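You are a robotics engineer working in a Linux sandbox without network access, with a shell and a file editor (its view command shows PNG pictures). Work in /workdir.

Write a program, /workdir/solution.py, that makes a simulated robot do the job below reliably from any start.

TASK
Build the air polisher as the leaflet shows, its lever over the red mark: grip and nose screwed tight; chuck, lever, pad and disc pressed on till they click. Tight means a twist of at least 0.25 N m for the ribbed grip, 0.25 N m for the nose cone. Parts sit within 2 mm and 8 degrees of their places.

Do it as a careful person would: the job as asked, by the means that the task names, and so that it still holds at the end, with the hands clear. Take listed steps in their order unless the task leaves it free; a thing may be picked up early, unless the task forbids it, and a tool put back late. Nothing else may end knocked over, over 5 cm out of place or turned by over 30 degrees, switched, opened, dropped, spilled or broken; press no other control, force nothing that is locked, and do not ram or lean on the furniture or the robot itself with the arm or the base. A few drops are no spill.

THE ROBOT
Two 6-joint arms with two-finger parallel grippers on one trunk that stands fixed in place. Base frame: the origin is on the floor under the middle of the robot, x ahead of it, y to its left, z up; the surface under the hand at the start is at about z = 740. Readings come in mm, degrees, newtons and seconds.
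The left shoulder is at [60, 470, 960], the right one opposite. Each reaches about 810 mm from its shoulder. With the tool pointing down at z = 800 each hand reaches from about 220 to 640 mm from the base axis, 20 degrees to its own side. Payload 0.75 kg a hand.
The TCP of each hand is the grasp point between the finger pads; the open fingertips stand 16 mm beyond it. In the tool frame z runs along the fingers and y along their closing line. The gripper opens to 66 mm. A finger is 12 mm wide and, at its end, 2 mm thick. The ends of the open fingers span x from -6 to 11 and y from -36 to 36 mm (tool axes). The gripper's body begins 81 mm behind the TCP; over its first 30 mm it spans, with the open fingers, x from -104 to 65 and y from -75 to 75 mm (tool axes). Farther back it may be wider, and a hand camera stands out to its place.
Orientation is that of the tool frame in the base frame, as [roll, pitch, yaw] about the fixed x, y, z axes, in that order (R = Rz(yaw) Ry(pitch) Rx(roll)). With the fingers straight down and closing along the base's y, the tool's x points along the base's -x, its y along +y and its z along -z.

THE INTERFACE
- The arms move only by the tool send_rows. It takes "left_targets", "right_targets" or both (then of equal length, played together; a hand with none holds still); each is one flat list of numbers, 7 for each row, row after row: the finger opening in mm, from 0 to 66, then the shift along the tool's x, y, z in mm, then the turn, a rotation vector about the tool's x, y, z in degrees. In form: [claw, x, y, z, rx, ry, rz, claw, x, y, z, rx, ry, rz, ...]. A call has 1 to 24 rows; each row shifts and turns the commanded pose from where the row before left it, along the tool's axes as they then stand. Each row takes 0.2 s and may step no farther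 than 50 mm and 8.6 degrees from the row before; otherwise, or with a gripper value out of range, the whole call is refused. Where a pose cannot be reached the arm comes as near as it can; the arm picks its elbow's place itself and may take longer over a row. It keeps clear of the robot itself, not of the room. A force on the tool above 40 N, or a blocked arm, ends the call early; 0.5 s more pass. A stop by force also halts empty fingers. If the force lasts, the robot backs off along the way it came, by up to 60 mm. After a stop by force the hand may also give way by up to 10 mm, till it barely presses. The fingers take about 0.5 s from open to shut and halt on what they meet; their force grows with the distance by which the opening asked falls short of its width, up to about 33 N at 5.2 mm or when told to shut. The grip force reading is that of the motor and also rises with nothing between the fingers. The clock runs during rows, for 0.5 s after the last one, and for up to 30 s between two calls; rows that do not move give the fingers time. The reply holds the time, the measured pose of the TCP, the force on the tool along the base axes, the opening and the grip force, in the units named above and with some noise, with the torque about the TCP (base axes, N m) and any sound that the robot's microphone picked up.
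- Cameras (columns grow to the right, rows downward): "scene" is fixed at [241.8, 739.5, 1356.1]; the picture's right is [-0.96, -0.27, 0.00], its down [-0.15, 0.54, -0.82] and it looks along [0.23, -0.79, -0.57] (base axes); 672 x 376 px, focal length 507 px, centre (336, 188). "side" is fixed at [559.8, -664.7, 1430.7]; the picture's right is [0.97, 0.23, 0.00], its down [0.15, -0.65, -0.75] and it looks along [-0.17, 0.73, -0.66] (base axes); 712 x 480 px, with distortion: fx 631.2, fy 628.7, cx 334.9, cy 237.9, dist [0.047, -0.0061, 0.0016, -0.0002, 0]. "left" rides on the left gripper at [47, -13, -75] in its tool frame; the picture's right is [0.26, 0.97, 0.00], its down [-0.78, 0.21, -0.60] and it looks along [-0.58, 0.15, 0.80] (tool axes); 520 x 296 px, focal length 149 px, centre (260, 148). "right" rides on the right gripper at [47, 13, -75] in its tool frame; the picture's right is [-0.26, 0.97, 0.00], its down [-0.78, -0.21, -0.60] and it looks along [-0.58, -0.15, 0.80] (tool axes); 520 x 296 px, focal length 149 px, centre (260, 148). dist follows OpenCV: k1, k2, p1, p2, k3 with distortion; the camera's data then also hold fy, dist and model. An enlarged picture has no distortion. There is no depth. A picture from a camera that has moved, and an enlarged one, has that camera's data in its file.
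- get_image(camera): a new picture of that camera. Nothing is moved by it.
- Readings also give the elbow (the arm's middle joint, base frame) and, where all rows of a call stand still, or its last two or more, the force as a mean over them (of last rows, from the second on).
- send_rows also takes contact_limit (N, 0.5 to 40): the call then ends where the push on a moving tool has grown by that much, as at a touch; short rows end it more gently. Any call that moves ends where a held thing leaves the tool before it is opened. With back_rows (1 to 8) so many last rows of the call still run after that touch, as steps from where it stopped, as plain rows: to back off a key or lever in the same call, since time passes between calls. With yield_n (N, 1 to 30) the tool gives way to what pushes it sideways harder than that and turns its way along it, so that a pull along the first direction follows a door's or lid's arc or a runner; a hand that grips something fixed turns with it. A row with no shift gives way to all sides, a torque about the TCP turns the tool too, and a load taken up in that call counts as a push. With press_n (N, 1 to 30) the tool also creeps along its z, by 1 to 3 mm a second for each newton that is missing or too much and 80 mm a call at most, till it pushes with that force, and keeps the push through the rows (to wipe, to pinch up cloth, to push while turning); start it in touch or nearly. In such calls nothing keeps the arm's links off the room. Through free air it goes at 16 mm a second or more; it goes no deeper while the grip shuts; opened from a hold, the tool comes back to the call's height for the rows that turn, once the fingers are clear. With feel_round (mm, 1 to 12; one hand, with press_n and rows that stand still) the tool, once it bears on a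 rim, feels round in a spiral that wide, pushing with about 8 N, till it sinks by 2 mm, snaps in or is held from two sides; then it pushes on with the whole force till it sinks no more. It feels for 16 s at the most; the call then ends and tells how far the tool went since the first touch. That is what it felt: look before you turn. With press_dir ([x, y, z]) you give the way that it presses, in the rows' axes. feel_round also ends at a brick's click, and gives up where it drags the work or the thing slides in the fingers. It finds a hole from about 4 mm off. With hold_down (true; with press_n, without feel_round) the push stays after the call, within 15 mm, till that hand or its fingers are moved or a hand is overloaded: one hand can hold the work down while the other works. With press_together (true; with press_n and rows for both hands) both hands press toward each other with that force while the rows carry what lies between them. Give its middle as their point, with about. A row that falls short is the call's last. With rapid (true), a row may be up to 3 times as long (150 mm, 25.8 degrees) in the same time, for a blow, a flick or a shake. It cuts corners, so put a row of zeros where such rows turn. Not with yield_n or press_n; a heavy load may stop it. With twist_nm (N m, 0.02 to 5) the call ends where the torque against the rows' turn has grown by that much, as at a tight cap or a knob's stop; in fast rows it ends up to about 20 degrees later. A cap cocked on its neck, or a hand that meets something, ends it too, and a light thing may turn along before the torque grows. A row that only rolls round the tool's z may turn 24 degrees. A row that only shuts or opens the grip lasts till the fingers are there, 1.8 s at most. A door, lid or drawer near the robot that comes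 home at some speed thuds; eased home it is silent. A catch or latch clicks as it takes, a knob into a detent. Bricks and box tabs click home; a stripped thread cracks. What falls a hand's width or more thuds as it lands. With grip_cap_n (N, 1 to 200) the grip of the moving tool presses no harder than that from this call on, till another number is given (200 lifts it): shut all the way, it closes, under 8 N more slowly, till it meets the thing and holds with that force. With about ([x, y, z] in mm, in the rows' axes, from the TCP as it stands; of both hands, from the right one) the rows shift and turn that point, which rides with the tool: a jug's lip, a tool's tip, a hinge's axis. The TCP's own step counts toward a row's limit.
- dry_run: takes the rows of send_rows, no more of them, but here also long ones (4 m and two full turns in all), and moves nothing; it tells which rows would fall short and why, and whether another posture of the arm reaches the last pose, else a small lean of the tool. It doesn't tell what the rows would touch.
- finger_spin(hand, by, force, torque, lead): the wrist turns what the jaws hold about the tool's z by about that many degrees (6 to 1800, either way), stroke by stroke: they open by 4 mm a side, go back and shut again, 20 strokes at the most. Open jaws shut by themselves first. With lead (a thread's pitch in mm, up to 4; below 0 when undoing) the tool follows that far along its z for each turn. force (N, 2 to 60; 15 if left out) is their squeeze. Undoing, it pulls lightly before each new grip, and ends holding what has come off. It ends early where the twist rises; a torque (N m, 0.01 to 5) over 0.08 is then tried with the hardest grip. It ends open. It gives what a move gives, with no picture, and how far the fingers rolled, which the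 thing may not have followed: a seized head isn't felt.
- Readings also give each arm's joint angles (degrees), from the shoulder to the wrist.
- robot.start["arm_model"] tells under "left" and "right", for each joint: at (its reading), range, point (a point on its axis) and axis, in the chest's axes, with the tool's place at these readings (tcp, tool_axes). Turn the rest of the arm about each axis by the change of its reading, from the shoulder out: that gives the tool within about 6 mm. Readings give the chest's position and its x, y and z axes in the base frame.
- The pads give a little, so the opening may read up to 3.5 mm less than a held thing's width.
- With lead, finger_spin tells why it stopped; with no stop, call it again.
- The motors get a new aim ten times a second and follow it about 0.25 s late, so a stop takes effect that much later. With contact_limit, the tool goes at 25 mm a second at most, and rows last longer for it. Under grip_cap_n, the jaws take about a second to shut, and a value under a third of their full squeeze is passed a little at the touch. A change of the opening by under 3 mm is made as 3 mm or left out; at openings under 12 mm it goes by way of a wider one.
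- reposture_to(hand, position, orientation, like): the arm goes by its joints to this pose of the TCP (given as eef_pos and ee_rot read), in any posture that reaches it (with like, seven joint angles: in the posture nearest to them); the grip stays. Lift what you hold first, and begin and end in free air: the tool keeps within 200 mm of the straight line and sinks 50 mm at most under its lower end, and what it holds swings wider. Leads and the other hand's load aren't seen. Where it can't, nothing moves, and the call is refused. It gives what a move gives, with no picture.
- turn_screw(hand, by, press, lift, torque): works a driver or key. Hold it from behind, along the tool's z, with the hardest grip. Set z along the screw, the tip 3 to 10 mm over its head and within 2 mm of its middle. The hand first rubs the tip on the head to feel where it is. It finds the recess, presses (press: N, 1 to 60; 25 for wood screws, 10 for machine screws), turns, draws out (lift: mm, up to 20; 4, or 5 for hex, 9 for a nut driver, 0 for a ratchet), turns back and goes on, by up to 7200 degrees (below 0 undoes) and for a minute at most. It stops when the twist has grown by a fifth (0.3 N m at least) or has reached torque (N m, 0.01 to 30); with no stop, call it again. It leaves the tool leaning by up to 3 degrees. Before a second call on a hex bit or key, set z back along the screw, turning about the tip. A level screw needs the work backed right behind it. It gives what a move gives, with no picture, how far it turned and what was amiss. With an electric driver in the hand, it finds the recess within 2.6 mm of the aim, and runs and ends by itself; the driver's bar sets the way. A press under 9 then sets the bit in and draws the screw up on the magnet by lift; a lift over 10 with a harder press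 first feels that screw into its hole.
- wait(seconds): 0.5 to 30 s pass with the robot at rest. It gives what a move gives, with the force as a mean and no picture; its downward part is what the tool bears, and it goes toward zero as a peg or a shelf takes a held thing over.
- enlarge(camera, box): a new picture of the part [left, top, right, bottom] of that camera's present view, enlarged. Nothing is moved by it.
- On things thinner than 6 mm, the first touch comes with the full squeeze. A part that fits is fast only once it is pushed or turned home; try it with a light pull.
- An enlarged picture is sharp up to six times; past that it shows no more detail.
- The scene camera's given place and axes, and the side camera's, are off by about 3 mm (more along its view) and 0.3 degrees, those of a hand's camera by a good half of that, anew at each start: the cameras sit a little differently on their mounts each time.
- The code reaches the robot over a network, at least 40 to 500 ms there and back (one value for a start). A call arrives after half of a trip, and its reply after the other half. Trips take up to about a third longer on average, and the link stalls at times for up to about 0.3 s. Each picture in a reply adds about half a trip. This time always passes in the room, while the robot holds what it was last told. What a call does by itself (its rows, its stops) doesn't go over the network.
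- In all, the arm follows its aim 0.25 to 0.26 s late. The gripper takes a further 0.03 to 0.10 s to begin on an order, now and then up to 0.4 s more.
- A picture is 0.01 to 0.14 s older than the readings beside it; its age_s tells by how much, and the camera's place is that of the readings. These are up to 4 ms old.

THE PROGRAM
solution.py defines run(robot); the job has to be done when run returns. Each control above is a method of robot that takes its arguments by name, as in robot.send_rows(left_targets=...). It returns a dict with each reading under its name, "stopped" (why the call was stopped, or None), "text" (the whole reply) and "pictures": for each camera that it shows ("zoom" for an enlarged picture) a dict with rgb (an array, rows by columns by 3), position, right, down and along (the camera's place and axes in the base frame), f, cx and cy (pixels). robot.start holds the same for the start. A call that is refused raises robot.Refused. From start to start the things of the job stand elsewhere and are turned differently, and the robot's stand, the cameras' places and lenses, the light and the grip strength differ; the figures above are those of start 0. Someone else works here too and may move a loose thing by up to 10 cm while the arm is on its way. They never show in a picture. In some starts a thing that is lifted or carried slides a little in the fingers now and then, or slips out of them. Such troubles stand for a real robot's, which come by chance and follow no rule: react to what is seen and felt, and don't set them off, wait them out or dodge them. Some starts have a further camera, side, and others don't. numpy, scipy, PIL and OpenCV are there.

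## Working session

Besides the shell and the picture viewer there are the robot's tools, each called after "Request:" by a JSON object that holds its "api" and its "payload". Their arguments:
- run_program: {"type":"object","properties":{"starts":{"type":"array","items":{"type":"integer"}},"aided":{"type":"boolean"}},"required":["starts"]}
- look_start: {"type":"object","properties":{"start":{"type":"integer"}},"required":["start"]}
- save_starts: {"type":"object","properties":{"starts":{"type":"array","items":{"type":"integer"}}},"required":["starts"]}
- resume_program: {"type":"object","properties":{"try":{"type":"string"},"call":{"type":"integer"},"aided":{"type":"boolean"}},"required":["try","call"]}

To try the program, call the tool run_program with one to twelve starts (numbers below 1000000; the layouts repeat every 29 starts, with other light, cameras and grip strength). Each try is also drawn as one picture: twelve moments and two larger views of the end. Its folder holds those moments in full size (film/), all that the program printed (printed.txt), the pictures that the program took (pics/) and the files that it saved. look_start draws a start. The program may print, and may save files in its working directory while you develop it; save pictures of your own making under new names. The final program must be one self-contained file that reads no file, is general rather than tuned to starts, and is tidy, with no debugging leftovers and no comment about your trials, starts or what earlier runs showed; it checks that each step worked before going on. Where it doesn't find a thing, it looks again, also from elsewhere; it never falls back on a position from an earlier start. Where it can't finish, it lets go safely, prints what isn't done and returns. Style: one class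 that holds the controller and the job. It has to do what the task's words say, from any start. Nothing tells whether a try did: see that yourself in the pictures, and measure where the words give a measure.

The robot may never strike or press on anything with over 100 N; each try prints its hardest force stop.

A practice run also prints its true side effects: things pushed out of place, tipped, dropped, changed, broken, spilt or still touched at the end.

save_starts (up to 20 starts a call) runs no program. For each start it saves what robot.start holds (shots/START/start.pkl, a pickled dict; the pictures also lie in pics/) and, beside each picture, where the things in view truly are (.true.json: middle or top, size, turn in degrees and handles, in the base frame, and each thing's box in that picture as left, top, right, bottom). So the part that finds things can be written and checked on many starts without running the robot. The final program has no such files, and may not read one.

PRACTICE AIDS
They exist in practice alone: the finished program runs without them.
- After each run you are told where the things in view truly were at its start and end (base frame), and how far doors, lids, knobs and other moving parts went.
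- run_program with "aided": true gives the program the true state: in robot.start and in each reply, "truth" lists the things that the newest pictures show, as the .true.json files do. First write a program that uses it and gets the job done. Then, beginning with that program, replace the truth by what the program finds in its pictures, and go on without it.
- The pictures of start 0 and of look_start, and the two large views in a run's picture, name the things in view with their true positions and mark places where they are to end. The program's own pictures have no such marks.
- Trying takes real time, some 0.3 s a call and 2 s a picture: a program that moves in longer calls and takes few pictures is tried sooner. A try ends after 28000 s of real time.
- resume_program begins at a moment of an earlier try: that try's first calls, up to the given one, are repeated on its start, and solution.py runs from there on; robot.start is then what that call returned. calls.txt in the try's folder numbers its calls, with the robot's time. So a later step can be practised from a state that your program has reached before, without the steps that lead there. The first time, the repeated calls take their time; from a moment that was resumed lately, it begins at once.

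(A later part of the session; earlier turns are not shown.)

```bash
cd /workdir; ls; cat mk.sh; wc -l src/*.py dev/harness.py; cat dev/harness.py
```

```text
__pycache__
dev
mk.sh
ov.sh
pics
runs
shots
solution.py
src
start0
#!/bin/bash
# mk.sh UNTIL [RESUME-snapshot] [extra file]
cd /workdir
cat src/[a-g]_*.py dev/harness.py > solution.py
echo "UNTIL='$1'; RESUME='${2:+/workdir/$2}'" >> solution.py
[ -n "$3" ] && cat $3 >> solution.py
python -m py_compile solution.py
[ -n "$2" ] && python -c "
import pickle; print('call',pickle.load(open('$2','rb'))[0])"
exit 0
  128 src/a_geom.py
  137 src/b_shapes.py
   92 src/c_parts.py
  256 src/d_sight.py
   40 src/e_chain.py
   52 src/f_plan.py
  898 src/g_robot.py
   70 dev/harness.py
 1673 total
# ---- development harness
import pickle, os, time, traceback, sys
np.set_printoptions(precision=2, suppress=True, linewidth=400)
class Counted:
    def __init__(s, robot, n): s.r, s.n, s.start, s.Refused = robot, n, robot.start, robot.Refused
    def __getattr__(s, k):
        f = getattr(s.r, k)
        def call(**a):
            r = f(**a); s.n += 1
            if 'pictures' in r and 'zoom' in r['pictures']: s.pic = r['pictures']['zoom']
            extra = [l for l in r['text'].split('\n') if not l.startswith(('time', 'left_', 'right_', 'chest', 'truth', 'stops so far', 'left joints', 'right joints'))]
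            if k not in ('enlarge', 'get_image') and extra: say('   #%d' % s.n, ' | '.join(extra)[:300])
            return r
        return call
LOG = open('log.txt', 'w')
_print = print
def say(*a):
    _print(*a, file=LOG, flush=True)
def print(*a):
    say(*a)
    if not str(a[0]).startswith(' '): _print(*a)
class Dev(Polisher):
    def fitted(self, view, samples, score, need):
        if need > 1: return
        n = view.n
        names = [s.thing.name for s in samples]
        say('      fit #%d %s %s n=%d %.2f%s' % (n, [a.hand for a in self.arms.values() if a.camera is view.camera], ','.join(names) if len(names) < 4 else names[0] + '+%d' % (len(names) - 1), count_of(samples), score, '' if score >= need else ' REJECTED'))
        if not hasattr(view, 'dev'):
            view.dev = cv2.resize(np.ascontiguousarray(view.rgb[..., ::-1]), None, fx=2, fy=2, interpolation=cv2.INTER_CUBIC)
        for s in samples:
            for p, g in zip(linearise(s, [])[0], agreement([s])):
                cv2.circle(view.dev, tuple(int(x) for x in np.rint(p * 2 + .5)), 1, ((0, 255, 0) if g > .3 else (255, 0, 255)) if score >= need else (0, 0, 255), -1)
        os.makedirs('ov', exist_ok=True); cv2.imwrite('ov/%04d.jpg' % view.n, view.dev, [1, 88])
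        pickle.dump(dict(rgb=view.rgb, f=view.f, centre=view.centre, camera=world(view.camera), things={k: (t.kind, world(t)) for k, t in self.things.items()},
                         fingers=[world(f) for a in self.arms.values() for f in a.fingers]), open('ov/%04d.pkl' % view.n, 'wb'))
    def look(self, *a):
        v = super().look(*a); v.n = self.robot.n; return v
    def settle(self, arm, point, goal, *a, **k):
        n = self.robot.n; r = super().settle(arm, point, goal, *a, **k)
        say('    settle', r, self.robot.n - n, 'calls', carry(world(arm.tool), point) - goal); return r
    def steer(self, arm, point, goal, *a, **k):
        g = carry(world(arm.tool), point) - goal; q = arm.angles; super().steer(arm, point, goal, *a, **k)
        say('        steer #%d' % self.robot.n, arm.hand[0], g, '->', carry(world(arm.tool), point) - goal, 'mv', ((arm.angles - q) / DEG)[[0, 1, 2, 4]], 'lag', ((backward(arm.chain, arm.aim, arm.angles)[0] - arm.angles) / DEG)[[0, 1, 2, 4]], 'band', (self.lags(arm, arm.angles, -1) / DEG)[[1, 2, 4]], (self.lags(arm, arm.angles, 1) / DEG)[[1, 2, 4]])
    def learn_lags(self, arm, before, ways):
        super().learn_lags(arm, before, ways)
        if LAGS: say('        #%d' % self.robot.n, arm.hand[0], 'want q', arm.angles / DEG, 'moved', (arm.angles - before) / DEG, 'lag', (backward(arm.chain, arm.aim, arm.angles)[0] - arm.angles) / DEG, 'drag', arm.drag / DEG)
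    def grip(self, arm, claw, **k):
        r = super().grip(arm, claw, **k); say('    grip #%d' % self.robot.n, claw, arm.width, self.reply[arm.hand + '_gripper_force']); return r
def run(robot):
    t0 = time.time()
    if RESUME:
        n, state = pickle.load(open(RESUME, 'rb')); job = Dev.__new__(Dev); job.__dict__.update(state); job.robot = Counted(robot, n)
        for t in job.things.values(): t.form = SHAPES[t.kind]
    else:
        job = Dev(Counted(robot, 0)); job.done = []
    try:
        for name, stage in job.stages():
            if UNTIL in job.done: break
            if name in job.done: continue
            say('== %s at call %d, time %.0f, real %.0f' % (name, job.robot.n, job.reply['time'], time.time() - t0))
            stage(); job.done.append(name)
            pickle.dump((job.robot.n, {k: v for k, v in job.__dict__.items() if k != 'robot'}), open('snap_%s.pkl' % name.replace(' ', '_'), 'wb'))
            say('   offsets', *[a.offsets / DEG for a in job.arms.values()], 'base', *[twist_between(np.eye(4), a.base.local)[:3] for a in job.arms.values()])
            if name == 'survey':
                for k in ('left board', 'right board', 'fixture', 'tail', 'rotor'): say('  ', k, world(job.things[k])[:3, 3], round(yaw_of(world(job.things[k])) / DEG, 1))
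        if AFTER: AFTER(job)
    except Exception:
        print('FAILED in', name, traceback.format_exc()[-600:])
    print('done', job.done[-1:], 'calls', job.robot.n, 'real', round(time.time() - t0))
AFTER = None; LAGS = False
```

```bash
cd /workdir; cat src/a_geom.py src/b_shapes.py src/c_parts.py
```

```text
"""Builds the air polisher with two soft arms.

Every part has an edge model. The models are fitted to the camera pictures, which gives the true
places of hands and parts; the arms are then steered by those places, not by their own readings.
Units are mm, N and radians, unless a name or a comment says degrees.
"""
from itertools import product
from types import SimpleNamespace

import cv2
import numpy as np
from scipy.spatial import ConvexHull
from scipy.spatial.transform import Rotation

DEG = np.pi / 180
UP = np.array([0.0, 0.0, 1.0])


# ---------------------------------------------------------------- poses

def turn(vector):
    return cv2.Rodrigues(np.asarray(vector, float))[0]


def turn_of(matrix):
    return Rotation.from_matrix(matrix[:3, :3]).as_rotvec()


def square(axes):
    """The rotation nearest to rounded axes."""
    left, _, right = np.linalg.svd(np.asarray(axes, float))
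    return left @ right


def pose(position=(0, 0, 0), rotation=None, yaw=0.0):
    matrix = np.eye(4)
    matrix[:3, :3] = turn(UP * yaw) if rotation is None else rotation
    matrix[:3, 3] = position
    return matrix


def inverse(matrix):
    return pose(-matrix[:3, :3].T @ matrix[:3, 3], matrix[:3, :3].T)


def carry(matrix, points):
    return np.asarray(points, float) @ matrix[:3, :3].T + matrix[:3, 3]


def step_of(twist):
    return pose(twist[:3], turn(twist[3:]))


def twist_between(first, second):
    """The shift and turn that lead from one pose to the other, along the axes of the first."""
    relative = inverse(first) @ second
    return np.concatenate([relative[:3, 3], turn_of(relative)])


def shifted(matrix, shift):
    return pose(matrix[:3, 3] + shift, matrix[:3, :3])


def yaw_of(matrix):
    return np.arctan2(matrix[1, 0] - matrix[0, 1], matrix[0, 0] + matrix[1, 1])


def azimuth_of(tool):
    return np.arctan2(tool[1, 2], tool[0, 2])


def tilt_of(matrix):
    return np.arccos(np.clip(matrix[2, 2], -1, 1))


def wrap(angle, period=2 * np.pi):
    return (angle + period / 2) % period - period / 2


def heading(angle):
    return np.array([np.cos(angle), np.sin(angle), 0.0])


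def leaning(azimuth, lean):
    """Tool axes with a level closing line and the fingers leaning out toward the azimuth."""
    along = heading(azimuth) * np.sin(lean) - UP * np.cos(lean)
    closing = heading(azimuth + np.pi / 2)
    return np.stack([np.cross(closing, along), closing, along], axis=1)


def spread(shift, angle, about=None):
    """A pose covariance from standard deviations in mm and degrees, about a pose within the thing."""
    sigma = np.concatenate([np.broadcast_to(shift, 3), np.broadcast_to(angle, 3) * DEG])
    about = np.eye(4) if about is None else about
    axes = about[:3, :3]
    root = np.block([[axes, np.cross(about[:3, 3], axes.T).T], [np.zeros((3, 3)), axes]]) * np.maximum(sigma, 1e-4)
    return root @ root.T


def between(first, second, share):
    rotation = first[:3, :3] @ turn(share * turn_of(first[:3, :3].T @ second[:3, :3]))
    return pose(first[:3, 3] + share * (second[:3, 3] - first[:3, 3]), rotation)


def ramp(first, second, pace, hold=0):
    """Poses from one to the other, at most pace mm and a third as many degrees apart."""
    twist = twist_between(first, second)
    count = int(max(np.linalg.norm(twist[:3]), 3 * np.linalg.norm(twist[3:]) / DEG) / pace) + 1
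    return [first] * hold + [between(first, second, (k + 1) / count) for k in range(count)]


def picture_pose(picture):
    return pose(picture["position"], square(np.transpose([picture["right"], picture["down"], picture["along"]])))


def read_pose(reply, hand):
    return pose(reply[hand + "_eef_pos"], Rotation.from_euler("xyz", reply[hand + "_ee_rot"], degrees=True).as_matrix())


def distance_to(point, start, end):
    share = np.clip((point - start) @ (end - start) / max((end - start) @ (end - start), 1e-9), 0, 1)
    return np.linalg.norm(start + share * (end - start) - point)


def unit(vectors):
    return vectors / np.maximum(np.linalg.norm(vectors, axis=-1, keepdims=True), 1e-9)


# ---------------------------------------------------------------- shapes

SPACING = 0.6


def piece(curves=(), flanks=(), bands=(), hulls=()):
    """Curves and flanks are looked for in pictures; bands and hulls hide what lies behind them."""
    return SimpleNamespace(curves=list(curves), flanks=list(flanks), bands=list(bands), hulls=list(hulls))


def arc(radius, z, outward=(0, 1), centre=(0, 0)):
    angle = np.linspace(0, 2 * np.pi, int(2 * np.pi * radius / SPACING), endpoint=False)
    radial = np.stack([np.cos(angle), np.sin(angle), 0 * angle], axis=1)
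    return radial * radius + (*centre, z), np.cross(UP, radial), radial * outward[0] + UP * outward[1]


def segment(start, end, outward):
    start, end = np.asarray(start, float), np.asarray(end, float)
    count = max(2, int(np.linalg.norm(end - start) / SPACING))
    points = start + np.outer((np.arange(count) + 0.5) / count, end - start)
    return points, np.tile(unit(end - start), (count, 1)), np.tile(unit(np.asarray(outward, float)), (count, 1))


def lathe(profile, plain=(), unseen=()):
    """A turned body from its (radius, z) corners, counter-clockwise.

    Corners listed in plain show no edge, and neither do the outlines that begin at those in unseen.
    """
    corners = np.array(profile, float)
    ahead = np.roll(corners, -1, axis=0)
    normals = unit((ahead - corners)[:, ::-1] * (1, -1))
    made = piece()
    for index, (corner, following) in enumerate(zip(corners, ahead)):
        if corner[0] > 0 and index not in plain:
            made.curves.append(arc(*corner, outward=unit(normals[index] + normals[index - 1])))
        if corner[0] > 0 or following[0] > 0:
            made.bands.append((*corner, *following))
        if normals[index, 0] > 0.5 and following[1] - corner[1] > 2 and index not in unseen:
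            made.flanks.append((*corner, *following))
    return made


def block(corners, seen=lambda start, end: True):
    """A convex body from its corners; seen picks the edges that show."""
    hull = ConvexHull(np.array(corners, float))
    made = piece(hulls=[np.unique(hull.equations.round(6), axis=0)])
    for face, neighbours in enumerate(hull.neighbors):
        for slot, other in enumerate(neighbours):
            normals = hull.equations[[face, other], :3]
            start, end = hull.points[np.delete(hull.simplices[face], slot)]
            if other > face and normals[0] @ normals[1] < 0.9 and seen(start, end):
                made.curves.append(segment(start, end, normals.sum(axis=0)))
    return made


def prism(outline, low, high, **options):
    return block([(x, y, z) for x, y in outline for z in (low, high)], **options)


def rectangle(x0, x1, y0, y1):
    return [(x0, y0), (x1, y0), (x1, y1), (x0, y1)]


def hexagon(flats, centre=(0, 0), start=0.0):
    return [centre + heading(start + k * np.pi / 3)[:2] * flats / np.sqrt(3) for k in range(6)]


def mark(outline, z, closed=True):
    """Lines drawn on a face that looks up."""
    pairs = list(zip(outline, [*outline[1:], outline[0]]))[:None if closed else -1]
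    return piece([segment((*start, z), (*end, z), UP) for start, end in pairs])


def hole(radius, z, centre):
    return piece([arc(radius, z, centre=centre)])


def shape(*pieces):
    curves = [curve for each in pieces for curve in each.curves]
    columns = [np.concatenate([np.zeros((0, 3))] + [curve[k] for curve in curves]) for k in range(3)]
    return SimpleNamespace(
        points=columns[0], tangents=columns[1], outward=columns[2],
        labels=np.repeat(np.arange(len(curves)), [len(curve[0]) for curve in curves]), curves=len(curves),
        flanks=[flank for each in pieces for flank in each.flanks],
        bands=np.array([band for each in pieces for band in each.bands]).reshape(-1, 4),
        hulls=[hull for each in pieces for hull in each.hulls])


def squashed(form, share):
    """A soft shape between the jaws: narrower along its y."""
    return SimpleNamespace(**{**vars(form), "points": form.points * (1, share, 1), "bands": form.bands * (share, 1, share, 1),
                              "flanks": [flank for flank in form.flanks if flank[0] < 10]})


def outline_of(form, eye):
    """Points, tangents, outward directions and curve numbers of all edges, for an eye in the shape's frame."""
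    found = [(form.points, form.tangents, form.outward, form.labels)]
    for index, (r0, z0, r1, z1) in enumerate(form.flanks):
        slope = (r1 - r0) / (z1 - z0)
        cosine = (r0 + slope * (eye[2] - z0)) / max(np.hypot(*eye[:2]), 1e-6)
        for side in (-1, 1) if abs(cosine) < 1 else ():
            radial = heading(np.arctan2(eye[1], eye[0]) + side * np.arccos(cosine))
            line = segment(radial * r0 + UP * z0, radial * r1 + UP * z1, radial - UP * slope)
            found.append((*line, np.full(len(line[0]), form.curves + index)))
    return [np.concatenate(column) for column in zip(*found)]


def hides(form, points, eye):
    """Whether the shape lies between each point and the eye (all in the shape's frame)."""
    rays = eye - points
    hidden = np.zeros(len(points), bool)
    with np.errstate(all="ignore"):
        for planes in form.hulls:
            rate = rays @ planes[:, :3].T
            reach = -(points @ planes[:, :3].T + planes[:, 3]) / rate
            enter = np.where(rate < 0, reach, 0).max(axis=1)
            hidden |= np.maximum(enter, 0) < np.minimum(np.where(rate >= 0, reach, 1).min(axis=1), 1)
        if len(form.bands):
            flat = (rays[:, :2] ** 2).sum(axis=1)
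            lead = (rays[:, :2] * points[:, :2]).sum(axis=1)
            square = (points[:, :2] ** 2).sum(axis=1)
            near = np.flatnonzero(square - lead ** 2 / flat < form.bands[:, 0].max() ** 2)
            flat, lead, square, z, climb = (each[near, None] for each in (flat, lead, square, points[:, 2], rays[:, 2]))
            r0, z0, r1, z1 = form.bands.T
            slope = (r1 - r0) / np.where(z1 == z0, 1, z1 - z0)
            radius = r0 + slope * (z - z0)
            a, b, c = flat - (slope * climb) ** 2, lead - radius * slope * climb, square - radius ** 2
            t = (z0 - z) / climb
            span = np.sqrt(square + 2 * t * lead + t * t * flat)
            hit = (z1 == z0) & (t > 0) & (t < 1) & ((span - r0) * (span - r1) <= 0)
            for sign in (-1, 1):
                t = (-b + sign * np.sqrt(b * b - a * c)) / a
                hit |= (z1 != z0) & (t > 0) & (t < 1) & ((z + t * climb - z0) * (z + t * climb - z1) <= 0)
            hidden[near] |= hit.any(axis=1)
    return hidden


# ---------------------------------------------------------------- the kit

TABLE = 740.0
BOARD_TOP = 16.0


def upper(level):
    return lambda start, end: max(start[2], end[2]) > level


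def rotor_slots():
    lines = []
    for quarter in range(4):
        place = pose(yaw=quarter * np.pi / 2)
        slot = carry(place, [(14.6, -1.8, 0), (5.8, -1.8, 0), (5.8, 1.8, 0), (14.6, 1.8, 0)])[:, :2]
        lines.append(mark(list(slot), 40, closed=False))
        lines.append(piece([segment(*carry(place, [(14.9, y, 1), (14.9, y, 38.5)]), place[:3, 0]) for y in (-1.8, 1.8)]))
    return lines


def lever_bar(low, high, shift_low, shift_high, half, thick):
    return block([(shift + x, y, z) for shift, z in ((shift_low, low), (shift_high, high))
                  for x in (-thick, thick) for y in (-half, half)], lambda start, end: start[2] != end[2] or start[2] > 50)


def finger_edges(side):
    lines = [((7.2, 0, 16), (-0.7, -0.05, 15.65)), ((-2.5, 0.15, 13.4), (-22.9, 5.9, -43.6)),
             ((0.7, 2.2, -4.5), (-15.5, 6.65, -49.9)), ((8.3, 2.95, 14.5), (15.7, 19.1, -22.7))]
    return shape(piece([segment(*(np.array(line) * (1, side, 1)), UP) for line in lines]))


def finger_body(side):
    """A little more than the finger hides: its blade, and its knuckle with the carriage."""
    blade = [(x, y, 16.8) for x in (-2.5, 9) for y in (-0.6, 2.9)] + [(20.4, 4.8, -39), (20, 27.2, -39)]
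    blade += [(x, y, -58) for x in (-30, 20) for y in (6.5, 28)]
    knuckle = [(x, y, z) for x, z in ((19, -39), (24.5, -47), (24.5, -58), (24, -81), (-25, -81), (-25, -58)) for y in (6, 28.5)]
    return shape(*[block(np.array(corners) * (1, side, 1), lambda start, end: False) for corners in (blade, knuckle)])


FINGER = finger_body(1)
HAND = shape(prism(rectangle(-104, 65, -75, 75), -200, -81), prism(rectangle(35, 62, -35, 35), -90, -68))
BOLTS = [(x, y) for x in (-33, 33) for y in (-39, 39)]
SHAPES = {
    "palm": shape(prism(rectangle(-60, 65, -75, 75), -190, -90, seen=lambda start, end: False)),
    "board": shape(prism(rectangle(-105, 105, -100, 100), -BOARD_TOP, 0)),
    "fixture": shape(
        prism(rectangle(-44, 44, -50, 50), 0, 7.7, seen=upper(1)),
        lathe([(0, 8), (27, 8), (27, 27.1), (26, 28), (0, 28)], plain=(3,)),
        mark(hexagon(24.6, start=np.pi / 6), 28), mark([(-29, 0), (-42, -9), (-42, 9)], 8),
        *[prism(hexagon(8.0, bolt, np.pi / 6), 9, 13, seen=upper(10)) for bolt in BOLTS]),
    "tail": shape(
        lathe([(0, 0), (27.9, 0), (27.9, 14.8), (23.9, 15), (23.9, 30.2), (23.1, 31.2), (11.2, 31), (11.2, 27.2), (0, 27.2)], plain=(3, 4)),
        prism(hexagon(24.0, start=np.pi / 6), -22, 0),
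        prism(rectangle(-42.8, -26, -8.9, 8.9), 0, 14.9), mark(rectangle(-38.5, -33.5, -5, 5), 15), hole(2.5, 31.1, (20, 0))),
    "ring": shape(lathe([(24.5, 0), (28.2, 0), (28.2, 8), (24.5, 7.8)])),
    "pin": shape(lathe([(0, 0), (1.5, 0), (2.5, 1), (2.5, 69), (1.5, 70), (0, 70)], plain=(1, 2, 3))),
    "bearing": shape(lathe([(4.2, 0), (11, 0), (11, 11.2), (10.2, 12), (4.8, 12), (4.2, 11.3)], plain=(3, 4)),
                     hole(9.2, 12, (0, 0)), hole(6.3, 12, (0, 0))),
    "plate": shape(lathe([(11.5, 0), (23.9, 0), (23.9, 7.7), (11.5, 7.6)]), hole(2.7, 8, (20, 0))),
    "rotor": shape(lathe([(0, -11), (3, -11), (4, -10), (4, 0), (14.9, 0), (14.9, 39.6), (4, 40), (4, 89.5), (2.8, 91), (0, 91)],
                         plain=(1, 2, 3, 7)), *rotor_slots()),
    "cylinder": shape(lathe([(0, 0), (23.9, 0), (23.9, 40), (0, 40)]), hole(18.5, 40, (-1.5, 0)), hole(2.7, 40, (20, 0))),
    "vane": shape(prism(rectangle(-4.6, 4.6, -1.5, 1.5), 0, 39)),
    "spacer": shape(lathe([(4.3, 0), (8, 0), (8, 15.7), (4.3, 15.7)])),
    "grip": shape(lathe([(25.2, 0), (28.2, 0), (28.1, 76), (25.4, 76.1)])),
    "nose": shape(lathe([(12, 0), (24.2, 0), (24.2, 11.2), (28.3, 11.2), (28.3, 21.5), (14, 30.1), (8.7, 30.1), (8.7, 5), (12, 5)],
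                        plain=(2, 7, 8), unseen=(4,))),
    "lever": shape(lever_bar(-12, 0, 0, 0, 4.5, 2), lever_bar(0, 18, 0, 0, 6, 2), lever_bar(18, 68.7, 0, -8.8, 6, 2)),
    "chuck": shape(lathe([(4.2, 0), (9, 0), (9, 16), (9.9, 16), (9.9, 27), (3.2, 27)], plain=(2,))),
    "pad": shape(lathe([(0, -12), (2.3, -12), (3, -11.3), (3, 0), (8, 0), (8, 10), (23, 15), (23, 20), (5.8, 20), (5.8, 15), (0, 15)],
                       plain=(2, 9), unseen=(5,))),
    "disc": shape(lathe([(0, -5), (4.9, -5), (5.6, -4.3), (5.6, 0), (24.5, 0), (25.4, 0.8), (25.4, 6.4), (23.9, 8), (0, 8)],
                        plain=(2, 3, 4, 7))),
}

# Where the parts stand on their boards: shape, x, y, z of the shape's origin, and turn in degrees.
BOARDS = {
    "left": {
        "pin": ("pin", 77, -70, -12, 0), "rotor": ("rotor", 73, -12, 0, 0), "cylinder": ("cylinder", 75, 62, 0, 0),
        "lower bearing": ("bearing", -77, -12, 0, 0), "upper bearing": ("bearing", -23, -12, 0, 0),
        "spacer": ("spacer", 23, -12, 0, 0),
        "lower plate": ("plate", -75, 62, 0, 0), "upper plate": ("plate", -1, 62, 0, 0),
        **{f"vane {k + 1}": ("vane", -77 + 36 * k, -70.5, -11, -90) for k in range(4)},
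    },
    "right": {
        "tail": ("tail", -62.7, 65, 11, 0), "ring": ("ring", -75, -75, 0, 0), "grip": ("grip", 77, -71, 0, 0),
        "nose": ("nose", 13, 25, 0, 0), "chuck": ("chuck", -67, -6, 0, 0), "disc": ("disc", 0, -69, 12, 0),
        "pad": ("pad", 77, 13, 0, 0), "lever": ("lever", 79, 77, 1, 0),
    },
}
```

```bash
cd /workdir; cat src/d_sight.py src/e_chain.py src/f_plan.py
```

```text
# ---------------------------------------------------------------- fitting shapes to pictures

BINS = 8


def frame(name, local, parent=None, form=None):
    """A rigid thing: its pose in its parent, and its shape if it has one."""
    return SimpleNamespace(name=name, local=local, parent=parent, form=form, slot=None)


def world(thing):
    return thing.local if thing.parent is None else world(thing.parent) @ thing.local


def lineage(thing):
    return [] if thing is None else [thing] + lineage(thing.parent)


def among(thing, things):
    return any(thing is each for each in things)


def count_of(samples):
    return sum(len(sample.points) for sample in samples)


def view_of(picture, camera):
    """A picture made ready for fitting: colour gradients, and edge strength by direction."""
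    image = cv2.GaussianBlur(np.asarray(picture["rgb"], np.float32), (0, 0), 0.9)
    gx, gy = (cv2.Sobel(image, cv2.CV_32F, *order, scale=0.125) for order in ((1, 0), (0, 1)))
    xx, yy, xy = ((a * b).mean(axis=2) for a, b in ((gx, gx), (gy, gy), (gx, gy)))
    floor = 0.7 + 1.5 * np.sqrt(np.median(xx + yy)) + 0.012 * cv2.blur(image.mean(axis=2), (7, 7))
    tensor = np.dstack([xx - yy, 2 * xy]) / (floor ** 2)[..., None]
    return SimpleNamespace(camera=camera, f=float(picture["f"]), rgb=picture["rgb"], gx=gx, gy=gy, floor=floor,
                           centre=np.array([picture["cx"], picture["cy"]]) - 0.5, size=np.array(image.shape[1::-1]),
                           tensor=tensor, maps={})


def edge_maps(view, blur):
    """For each direction, how near each pixel is to an edge of that direction."""
    if blur not in view.maps:
        layers = []
        for angle in np.arange(BINS) * 2 * np.pi / BINS:
            along = view.tensor @ np.float32([np.cos(angle), np.sin(angle)])
            power = np.maximum(2.5 * along - 1.5 * np.linalg.norm(view.tensor, axis=2), 0)
            layer = cv2.GaussianBlur(1 - 1 / np.sqrt(1 + 0.5 * power), (0, 0), blur)
            layers.append(layer - cv2.GaussianBlur(layer, (0, 0), 2 * blur + 3))
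        view.maps[blur] = np.pad(np.array(layers) * np.hypot(1, blur / 1.5), ((0, 0), (1, 1), (1, 1)))
    return view.maps[blur]


def project(view, points):
    local = carry(inverse(world(view.camera)), points)
    return local[..., :2] / np.maximum(local[..., 2:], 1e-3) * view.f + view.centre, local[..., 2]


def ray_of(view, pixels):
    camera = world(view.camera)
    flat = (np.asarray(pixels, float) - view.centre) / view.f
    return camera[:3, 3], flat @ camera[:3, :2].T + camera[:3, 2]


def colour_at(view, point):
    """The mean colour around a point, as shares of red, green and blue."""
    patch = cv2.getRectSubPix(np.float32(view.rgb), (3, 3), tuple(project(view, point)[0])).mean(axis=(0, 1))
    return patch / (patch.sum() + 1)


def visible_edges(view, things, covers, pitch=4.0, margin=0):
    """Samples, about pitch pixels apart, of those edges of the things that the view should show."""
    eye = world(view.camera)[:3, 3]
    samples = []
    for thing in things:
        place = world(thing)
        points, tangents, outward, labels = outline_of(thing.form, carry(inverse(place), eye))
        pixels, depth = project(view, carry(place, points))
        length = np.linalg.norm(project(view, carry(place, points + tangents * SPACING))[0] - pixels, axis=1)
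        keep = (depth > 20) & (pixels > 2 - margin).all(axis=1) & (pixels < view.size - 3 + margin).all(axis=1)
        keep &= np.diff(np.floor(np.cumsum(np.minimum(length, pitch)) / pitch), prepend=0) > 0
        keep = np.flatnonzero(keep)
        lifted = carry(place, points + 0.25 * outward)
        for cover in [thing] + [each for each in covers if each is not thing]:
            if len(keep):
                back = inverse(world(cover))
                keep = keep[~hides(cover.form, carry(back, lifted[keep]), carry(back, eye))]
        if len(keep):
            samples.append(SimpleNamespace(view=view, thing=thing, points=points[keep], tangents=tangents[keep],
                                           labels=labels[keep]))
    return samples


def linearise(sample, free):
    """Pixels, edge normals, depths, and how the pixels move with each free frame's twist."""
    view, place = sample.view, world(sample.thing)
    camera = world(view.camera)
    points = carry(place, sample.points)
    pixels, depth = project(view, points)
    flat = (pixels - view.centre) / view.f
    gain = (camera[:3, :2].T[None] - flat[:, :, None] * camera[:3, 2]) * (view.f / depth)[:, None, None]
    along = unit(np.einsum("nij,nj->ni", gain, sample.tangents @ place[:3, :3].T))
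    jacobian = np.zeros((len(points), 2, 6 * len(free)))
    carried, seeing = lineage(sample.thing), lineage(view.camera)
    for index, thing in enumerate(free):
        sign = among(thing, carried) - among(thing, seeing)
        if sign:
            axes = world(thing)
            local = gain @ axes[:3, :3]
            jacobian[:, :, 6 * index:6 * index + 3] = sign * local
            jacobian[:, :, 6 * index + 3:6 * index + 6] = sign * np.cross(carry(inverse(axes), points)[:, None], local)
    return pixels, along[:, ::-1] * (1, -1), depth, jacobian


def nearest_edges(view, pixels, normals, reach):
    """Along each normal: the offset of the likeliest edge in the picture and its strength (0 to 1)."""
    offsets = np.arange(-np.ceil(reach * 2 + 1.5), np.ceil(reach * 2 + 1.5) + 0.1, 0.5)
    tangents = normals[:, ::-1] * (1, -1)
    gx = gy = 0
    for slide in (-1.2, 1.2):
        spots = (pixels + slide * tangents)[:, None] + offsets[:, None] * normals[:, None]
        u, v = np.float32(spots[..., 0]), np.float32(spots[..., 1])
        gx = gx + 0.5 * cv2.remap(view.gx, u, v, cv2.INTER_CUBIC)
        gy = gy + 0.5 * cv2.remap(view.gy, u, v, cv2.INTER_CUBIC)
    across = ((gx * normals[:, :1, None] + gy * normals[:, 1:, None]) ** 2).mean(axis=2)
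    along = ((gx * tangents[:, :1, None] + gy * tangents[:, 1:, None]) ** 2).mean(axis=2)
    floor = cv2.remap(view.floor, u, v, cv2.INTER_LINEAR, borderMode=cv2.BORDER_REPLICATE)
    strength = 1 - 1 / np.sqrt(1 + 0.5 * np.maximum(across - 4 * along, 0) / floor ** 2)
    size = np.sqrt(across)
    before, middle, after = size[:, :-2], size[:, 1:-1], size[:, 2:]
    peak = (middle > before) & (middle >= after)
    exact = offsets[1:-1] + 0.25 * (before - after) / np.minimum(before - 2 * middle + after, -1e-9)
    strength = np.where(peak, strength[:, 1:-1], 0)
    best = np.argmax(strength * size[:, 1:-1] ** 0.25 * np.exp(-0.5 * (exact / reach) ** 2), axis=1)
    rows = np.arange(len(best))
    return np.where(strength[rows, best] > 0, exact[rows, best], 0), strength[rows, best]


def nudge(free, twists):
    for thing, twist in zip(free, np.reshape(twists, (-1, 6))):
        thing.local = thing.local @ step_of(twist)


def edge_noise(view, depth):
    """Pixels by which one sample may be off; neighbours err together, which the factor allows for."""
    return 2.5 * np.hypot(0.35, 0.1 * view.f / depth)


def refine(samples, free, priors, cov, reaches):
    """Gauss-Newton on the free frames, from their priors and the edges; gives the joint covariance."""
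    stiffness = np.linalg.inv(cov)
    for reach in reaches:
        offset = np.concatenate([twist_between(prior, thing.local) for prior, thing in zip(priors, free)])
        rows = [(np.zeros((0, len(offset))), np.zeros(0), np.zeros(0), np.zeros(0))]
        for sample in samples:
            pixels, normals, depth, jacobian = linearise(sample, free)
            width = np.maximum(reach, 0.2 * sample.view.f / np.median(depth))
            gap, strength = nearest_edges(sample.view, pixels, normals, width)
            rows.append((np.einsum("ni,nij->nj", normals, jacobian), gap,
                         strength / edge_noise(sample.view, depth) ** 2, np.full(len(gap), width)))
        slope, gap, trust, width = (np.concatenate(column) for column in zip(*rows))
        change = np.zeros(len(offset))
        for _ in range(3):
            weight = trust / (1 + ((gap - slope @ change) / (0.9 * width)) ** 2) ** 2
            normal = stiffness + slope.T @ (slope * weight[:, None])
            change = np.linalg.solve(normal, slope.T @ (weight * gap) - stiffness @ offset)
        nudge(free, change)
    return np.linalg.inv(normal)


def agreement(samples):
    """Per sample: how well an edge in the picture bears it out (0 to 1)."""
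    scores = [np.zeros(0)]
    for sample in samples:
        pixels, normals, depth, _ = linearise(sample, [])
        width = max(1.0, 0.3 * sample.view.f / np.median(depth))
        gap, strength = nearest_edges(sample.view, pixels, normals, width)
        scores.append(strength * np.exp(-0.5 * (gap / width) ** 2))
    return np.concatenate(scores)


def search(samples, free, cov, tries=3):
    """Moves the free frames to where the samples of one view fit best, within their uncertainty."""
    view = samples[0].view
    pixels, normals, _, jacobian = (np.concatenate(column) for column in zip(*(linearise(s, free) for s in samples)))
    every = slice(None, None, len(pixels) // 350 + 1)
    pixels, normals, jacobian = pixels[every], normals[every], jacobian[every]
    bins = np.rint(np.arctan2(normals[:, 1], normals[:, 0]) / np.pi * BINS).astype(int) % BINS
    root = np.linalg.cholesky(cov)
    moves = (jacobian @ root).reshape(2 * len(pixels), -1)
    _, sizes, modes = np.linalg.svd(moves / np.sqrt(len(pixels)), full_matrices=False)
    modes, sizes = modes[sizes > 0.4], sizes[sizes > 0.4]
    if not len(sizes):
        return
    moves = np.float32(moves @ modes.T)
    chance = np.random.default_rng(0)

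    def merit(guesses, blur):
        spots = (np.float32(guesses) @ moves.T).reshape(len(guesses), -1, 2) + np.float32(pixels + 1.5)
        u, v = (np.clip(spots[..., k], 0, view.size[k] + 1).astype(np.int32) for k in (0, 1))
        return edge_maps(view, blur)[bins, v, u].mean(axis=1) - 0.002 * (guesses ** 2).sum(axis=1)

    blur = float(np.clip(np.rint(max(sizes[0] / 8, sizes[min(2, len(sizes) - 1)] / 3)), 2, 5))
    guesses = chance.standard_normal((5000, len(sizes))) * np.where(sizes > 0.5 * sizes[0], 1.6, 1.0)
    guesses[0] = 0
    guesses = guesses[np.argsort(-merit(guesses, blur))]
    priors, results = [thing.local for thing in free], []
    for _ in range(tries):
        best = guesses[0]
        guesses = guesses[np.linalg.norm((guesses - best) * sizes, axis=1) > 2.5 * blur]
        for level in (blur, blur, 2.0, 2.0, 1.0, 1.0):
            crowd = best + chance.standard_normal((300, len(sizes))) * np.minimum(0.8 * level / sizes, 0.8)
            crowd[0] = best
            best = crowd[np.argsort(-merit(crowd, level))[:8]].mean(axis=0)
        nudge(free, root @ modes.T @ best)
        refine(samples, free, priors, cov, (3, 2, 1.5, 1))
        offset = np.concatenate([twist_between(prior, thing.local) for prior, thing in zip(priors, free)])
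        doubt = 0.002 * (np.linalg.solve(root, offset) ** 2).sum()
        results.append((agreement(samples).mean() - doubt, [thing.local for thing in free]))
        for thing, prior in zip(free, priors):
            thing.local = prior
        if not len(guesses):
            break
    for thing, local in zip(free, max(results, key=lambda result: result[0])[1]):
        thing.local = local


def scan(view, root, things, centre, radius, yaws, keep=4):
    """Likely poses of a frame with its things, level and within a radius of the centre, the best first."""
    back = inverse(world(view.camera))
    scale = view.f / max(carry(back, centre)[2], 80)
    blur = float(np.clip(np.rint(radius * scale / 60), 1, 3))
    stride = 1.3 * blur / scale
    ticks = np.arange(-radius, radius + stride, stride)
    shifts = np.stack(np.meshgrid(ticks, ticks, [0.0]), axis=-1).reshape(-1, 3)
    shifts = shifts[np.linalg.norm(shifts, axis=1) <= radius]
    layers, moved = edge_maps(view, blur), np.float32(shifts @ back[:3, :3].T)
    kept, parent, merits = root.local, np.eye(4) if root.parent is None else world(root.parent), []
    for yaw in yaws:
        root.local = inverse(parent) @ pose(centre, yaw=yaw)
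        samples = visible_edges(view, things, things, margin=1000)
        points = np.concatenate([carry(back @ world(sample.thing), sample.points) for sample in samples])
        normals = np.concatenate([linearise(sample, [])[1] for sample in samples])
        every = slice(None, None, len(points) // 200 + 1)
        bins = np.rint(np.arctan2(normals[every, 1], normals[every, 0]) / np.pi * BINS).astype(int) % BINS
        x, y, z = (moved[:, None, k] + np.float32(points[every, k]) for k in range(3))
        gain = np.float32(view.f) / np.maximum(z, 1)
        u, v = (np.clip(each * gain + np.float32(view.centre[k] + 1.5), 0, view.size[k] + 1).astype(np.int32)
                for k, each in enumerate((x, y)))
        merits.append(layers[bins, v, u].mean(axis=1))
    root.local, merits, found = kept, np.array(merits), []
    for _ in range(keep):
        row, column = np.unravel_index(np.argmax(merits), merits.shape)
        found.append(pose(centre + shifts[column], yaw=yaws[row]))
        merits[np.ix_(abs(wrap(yaws - yaws[row])) < 15 * DEG, np.linalg.norm(shifts - shifts[column], axis=1) < 4 * stride)] = -1
    return found


# ---------------------------------------------------------------- arm kinematics

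JOINTS = [0, 1, 3, 4, 5, 6]


def chain_of(start, hand):
    """The arm's joint axes in the base frame, at the angles that its model gives."""
    model, chest = start["arm_model"][hand], pose(start["chest position"], square(np.transpose(start["chest axes"])))
    return SimpleNamespace(
        angles=np.array(model["at"])[JOINTS] * DEG, limits=np.array(model["range"])[JOINTS] * DEG,
        points=carry(chest, np.array(model["point"])[JOINTS]), axes=unit(np.array(model["axis"])[JOINTS] @ chest[:3, :3].T),
        tool=chest @ pose(model["tcp"], square(np.transpose(model["tool_axes"]))))


def forward(chain, angles):
    """The tool's pose, and the twist along its own axes for a turn of each joint."""
    place, axes, points = np.eye(4), [], []
    for axis, point, change in zip(chain.axes, chain.points, angles - chain.angles):
        axes.append(place[:3, :3] @ axis)
        points.append(carry(place, point))
        rotation = turn(axis * change)
        place = place @ pose(point - rotation @ point, rotation)
    place = place @ chain.tool
    shifts = np.cross(axes, place[:3, 3] - np.array(points))
    return place, np.vstack([(shifts @ place[:3, :3]).T, (np.array(axes) @ place[:3, :3]).T])


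def backward(chain, target, angles):
    """Joint angles for a pose, from nearby ones, and by how many mm they miss it."""
    scale = np.array([1, 1, 1, 200, 200, 200])
    for _ in range(40):
        place, jacobian = forward(chain, angles)
        gap, slope = twist_between(place, target) * scale, jacobian * scale[:, None]
        if np.linalg.norm(gap) < 0.005:
            break
        change = np.linalg.solve(slope.T @ slope + 4 * np.eye(6), slope.T @ gap)
        angles = angles + change * min(1, 0.4 / np.abs(change).max())
    return angles, np.linalg.norm(gap)


# ---------------------------------------------------------------- the steps of the leaflet

TIP = np.array([3.5, 0, 12.5])
PAD = np.array([2.5, 0, 7.0])
HEEL = np.array([7.2, 0, 16.0])
AXIS, PIN_HOLE = (0, 0, 0), (20, 0, 0)
PIN_TOP, SHAFT_TOP = ("pin", (0, 0, 70)), ("rotor", (0, 0, 91))


def step(name, width, spot, held_at, base, seat, mates, **options):
    """One part's way into the polisher.

    The jaws take it by width, with their spot at its point held_at. It ends at seat on the part base.
    On the way each mate, (its point, another part, that part's point), has to meet. Options: keyed, if its
    turn matters; flat, if the jaws have to close along its y; aside, from where it comes down beside the
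    assembly; let_go, how high over its seat it is released; within, how well it has to be centred;
    squeeze, the cap on the grip of a soft part; screwed; pressed, (where the fingertips push on it, how far apart).
    """
    usual = dict(keyed=False, flat=False, aside=None, let_go=0.7, within=1.6, squeeze=None, screwed=False, pressed=None)
    return SimpleNamespace(name=name, width=width, spot=spot, held_at=np.array(held_at, float), base=base,
                           seat=seat if np.ndim(seat) == 2 else pose(seat), mates=mates, **{**usual, **options})


def vane_step(index):
    slot = pose(yaw=index * np.pi / 2)
    return step(f"vane {index + 1}", 3, TIP, (-3.4, 0, 36), "rotor", slot @ pose((-10.7, 0, 0)),
                [(AXIS, "rotor", carry(slot, (-11.5, 0, 40)))], keyed=True, flat=True, aside=(-10, 0, 0), let_go=14, within=2.5)


STEPS = {each.name: each for each in [
    step("tail", 47.8, TIP, (0, 0, 23), "fixture", (0, 0, 32), [((0, 0, -22), "fixture", (0, 0, 28))], keyed=True),
    step("lower bearing", 22, TIP, (0, 0, 10), "tail", (0, 0, 27), [(AXIS, "tail", (0, 0, 31))]),
    step("ring", 56.4, TIP, (0, 0, 6.6), "tail", (0, 0, 15), [(AXIS, "tail", (0, 0, 31))]),
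    step("pin", 5, PAD, (0, 0, 48), "tail", (20, 0, 17), [(AXIS, "tail", (20, 0, 31))]),
    step("lower plate", 47.8, TIP, (0, 0, 6.6), "tail", (0, 0, 31),
         [(PIN_HOLE, *PIN_TOP), (AXIS, "lower bearing", (0, 0, 12))], keyed=True),
    step("rotor", 8, PAD, (0, 0, 66), "tail", (0, 0, 39), [((0, 0, -11), "lower bearing", (0, 0, 12))]),
    step("cylinder", 47.8, PAD, (0, 0, 30), "tail", (0, 0, 39), [(PIN_HOLE, *PIN_TOP)], keyed=True),
    *map(vane_step, range(4)),
    step("upper plate", 47.8, TIP, (0, 0, 6.6), "tail", (0, 0, 79), [(PIN_HOLE, *PIN_TOP)], keyed=True),
    step("upper bearing", 22, TIP, (0, 0, 10), "tail", (0, 0, 79), [(AXIS, *SHAFT_TOP), (AXIS, "upper plate", (0, 0, 8))], let_go=4),
    step("spacer", 16, TIP, (0, 0, 11), "tail", (0, 0, 91), [(AXIS, *SHAFT_TOP)], let_go=2),
    step("grip", 56.4, PAD, (0, 0, 65), "tail", (0, 0, 23), [(AXIS, "upper plate", (0, 0, 8))], let_go=4.5, screwed=True),
    step("nose", 56.4, TIP, (0, 0, 19), "tail", (0, 0, 88), [((0, 0, 5), "spacer", (0, 0, 16)), (AXIS, "grip", (0, 0, 76))],
         let_go=4.5, screwed=True),
    step("lever", 12, PAD, (-3, 0, 35), "tail", (-36, 0, 15), [((0, 0, -12), "tail", (-36, 0, 15))],
         keyed=True, flat=True, aside=(-10, 0, 0), let_go=1.2, pressed=((-8.8, 0, 68.7), 4)),
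    step("chuck", 19.8, PAD, (0, 0, 22), "tail", (0, 0, 119), [(AXIS, *SHAFT_TOP)], let_go=1.2, pressed=((0, 0, 27), 11)),
    step("pad", 46, TIP, (0, 0, 17), "chuck", (0, 0, 27), [((0, 0, -12), "chuck", (0, 0, 27))],
         let_go=1.2, squeeze=5, pressed=((0, 0, 20), 16)),
    step("disc", 50.8, TIP, (0, 0, 6), "pad", (0, 0, 20), [((0, 0, -5), "pad", (0, 0, 20))], let_go=1.2, pressed=((0, 0, 8), 16)),
]}
```

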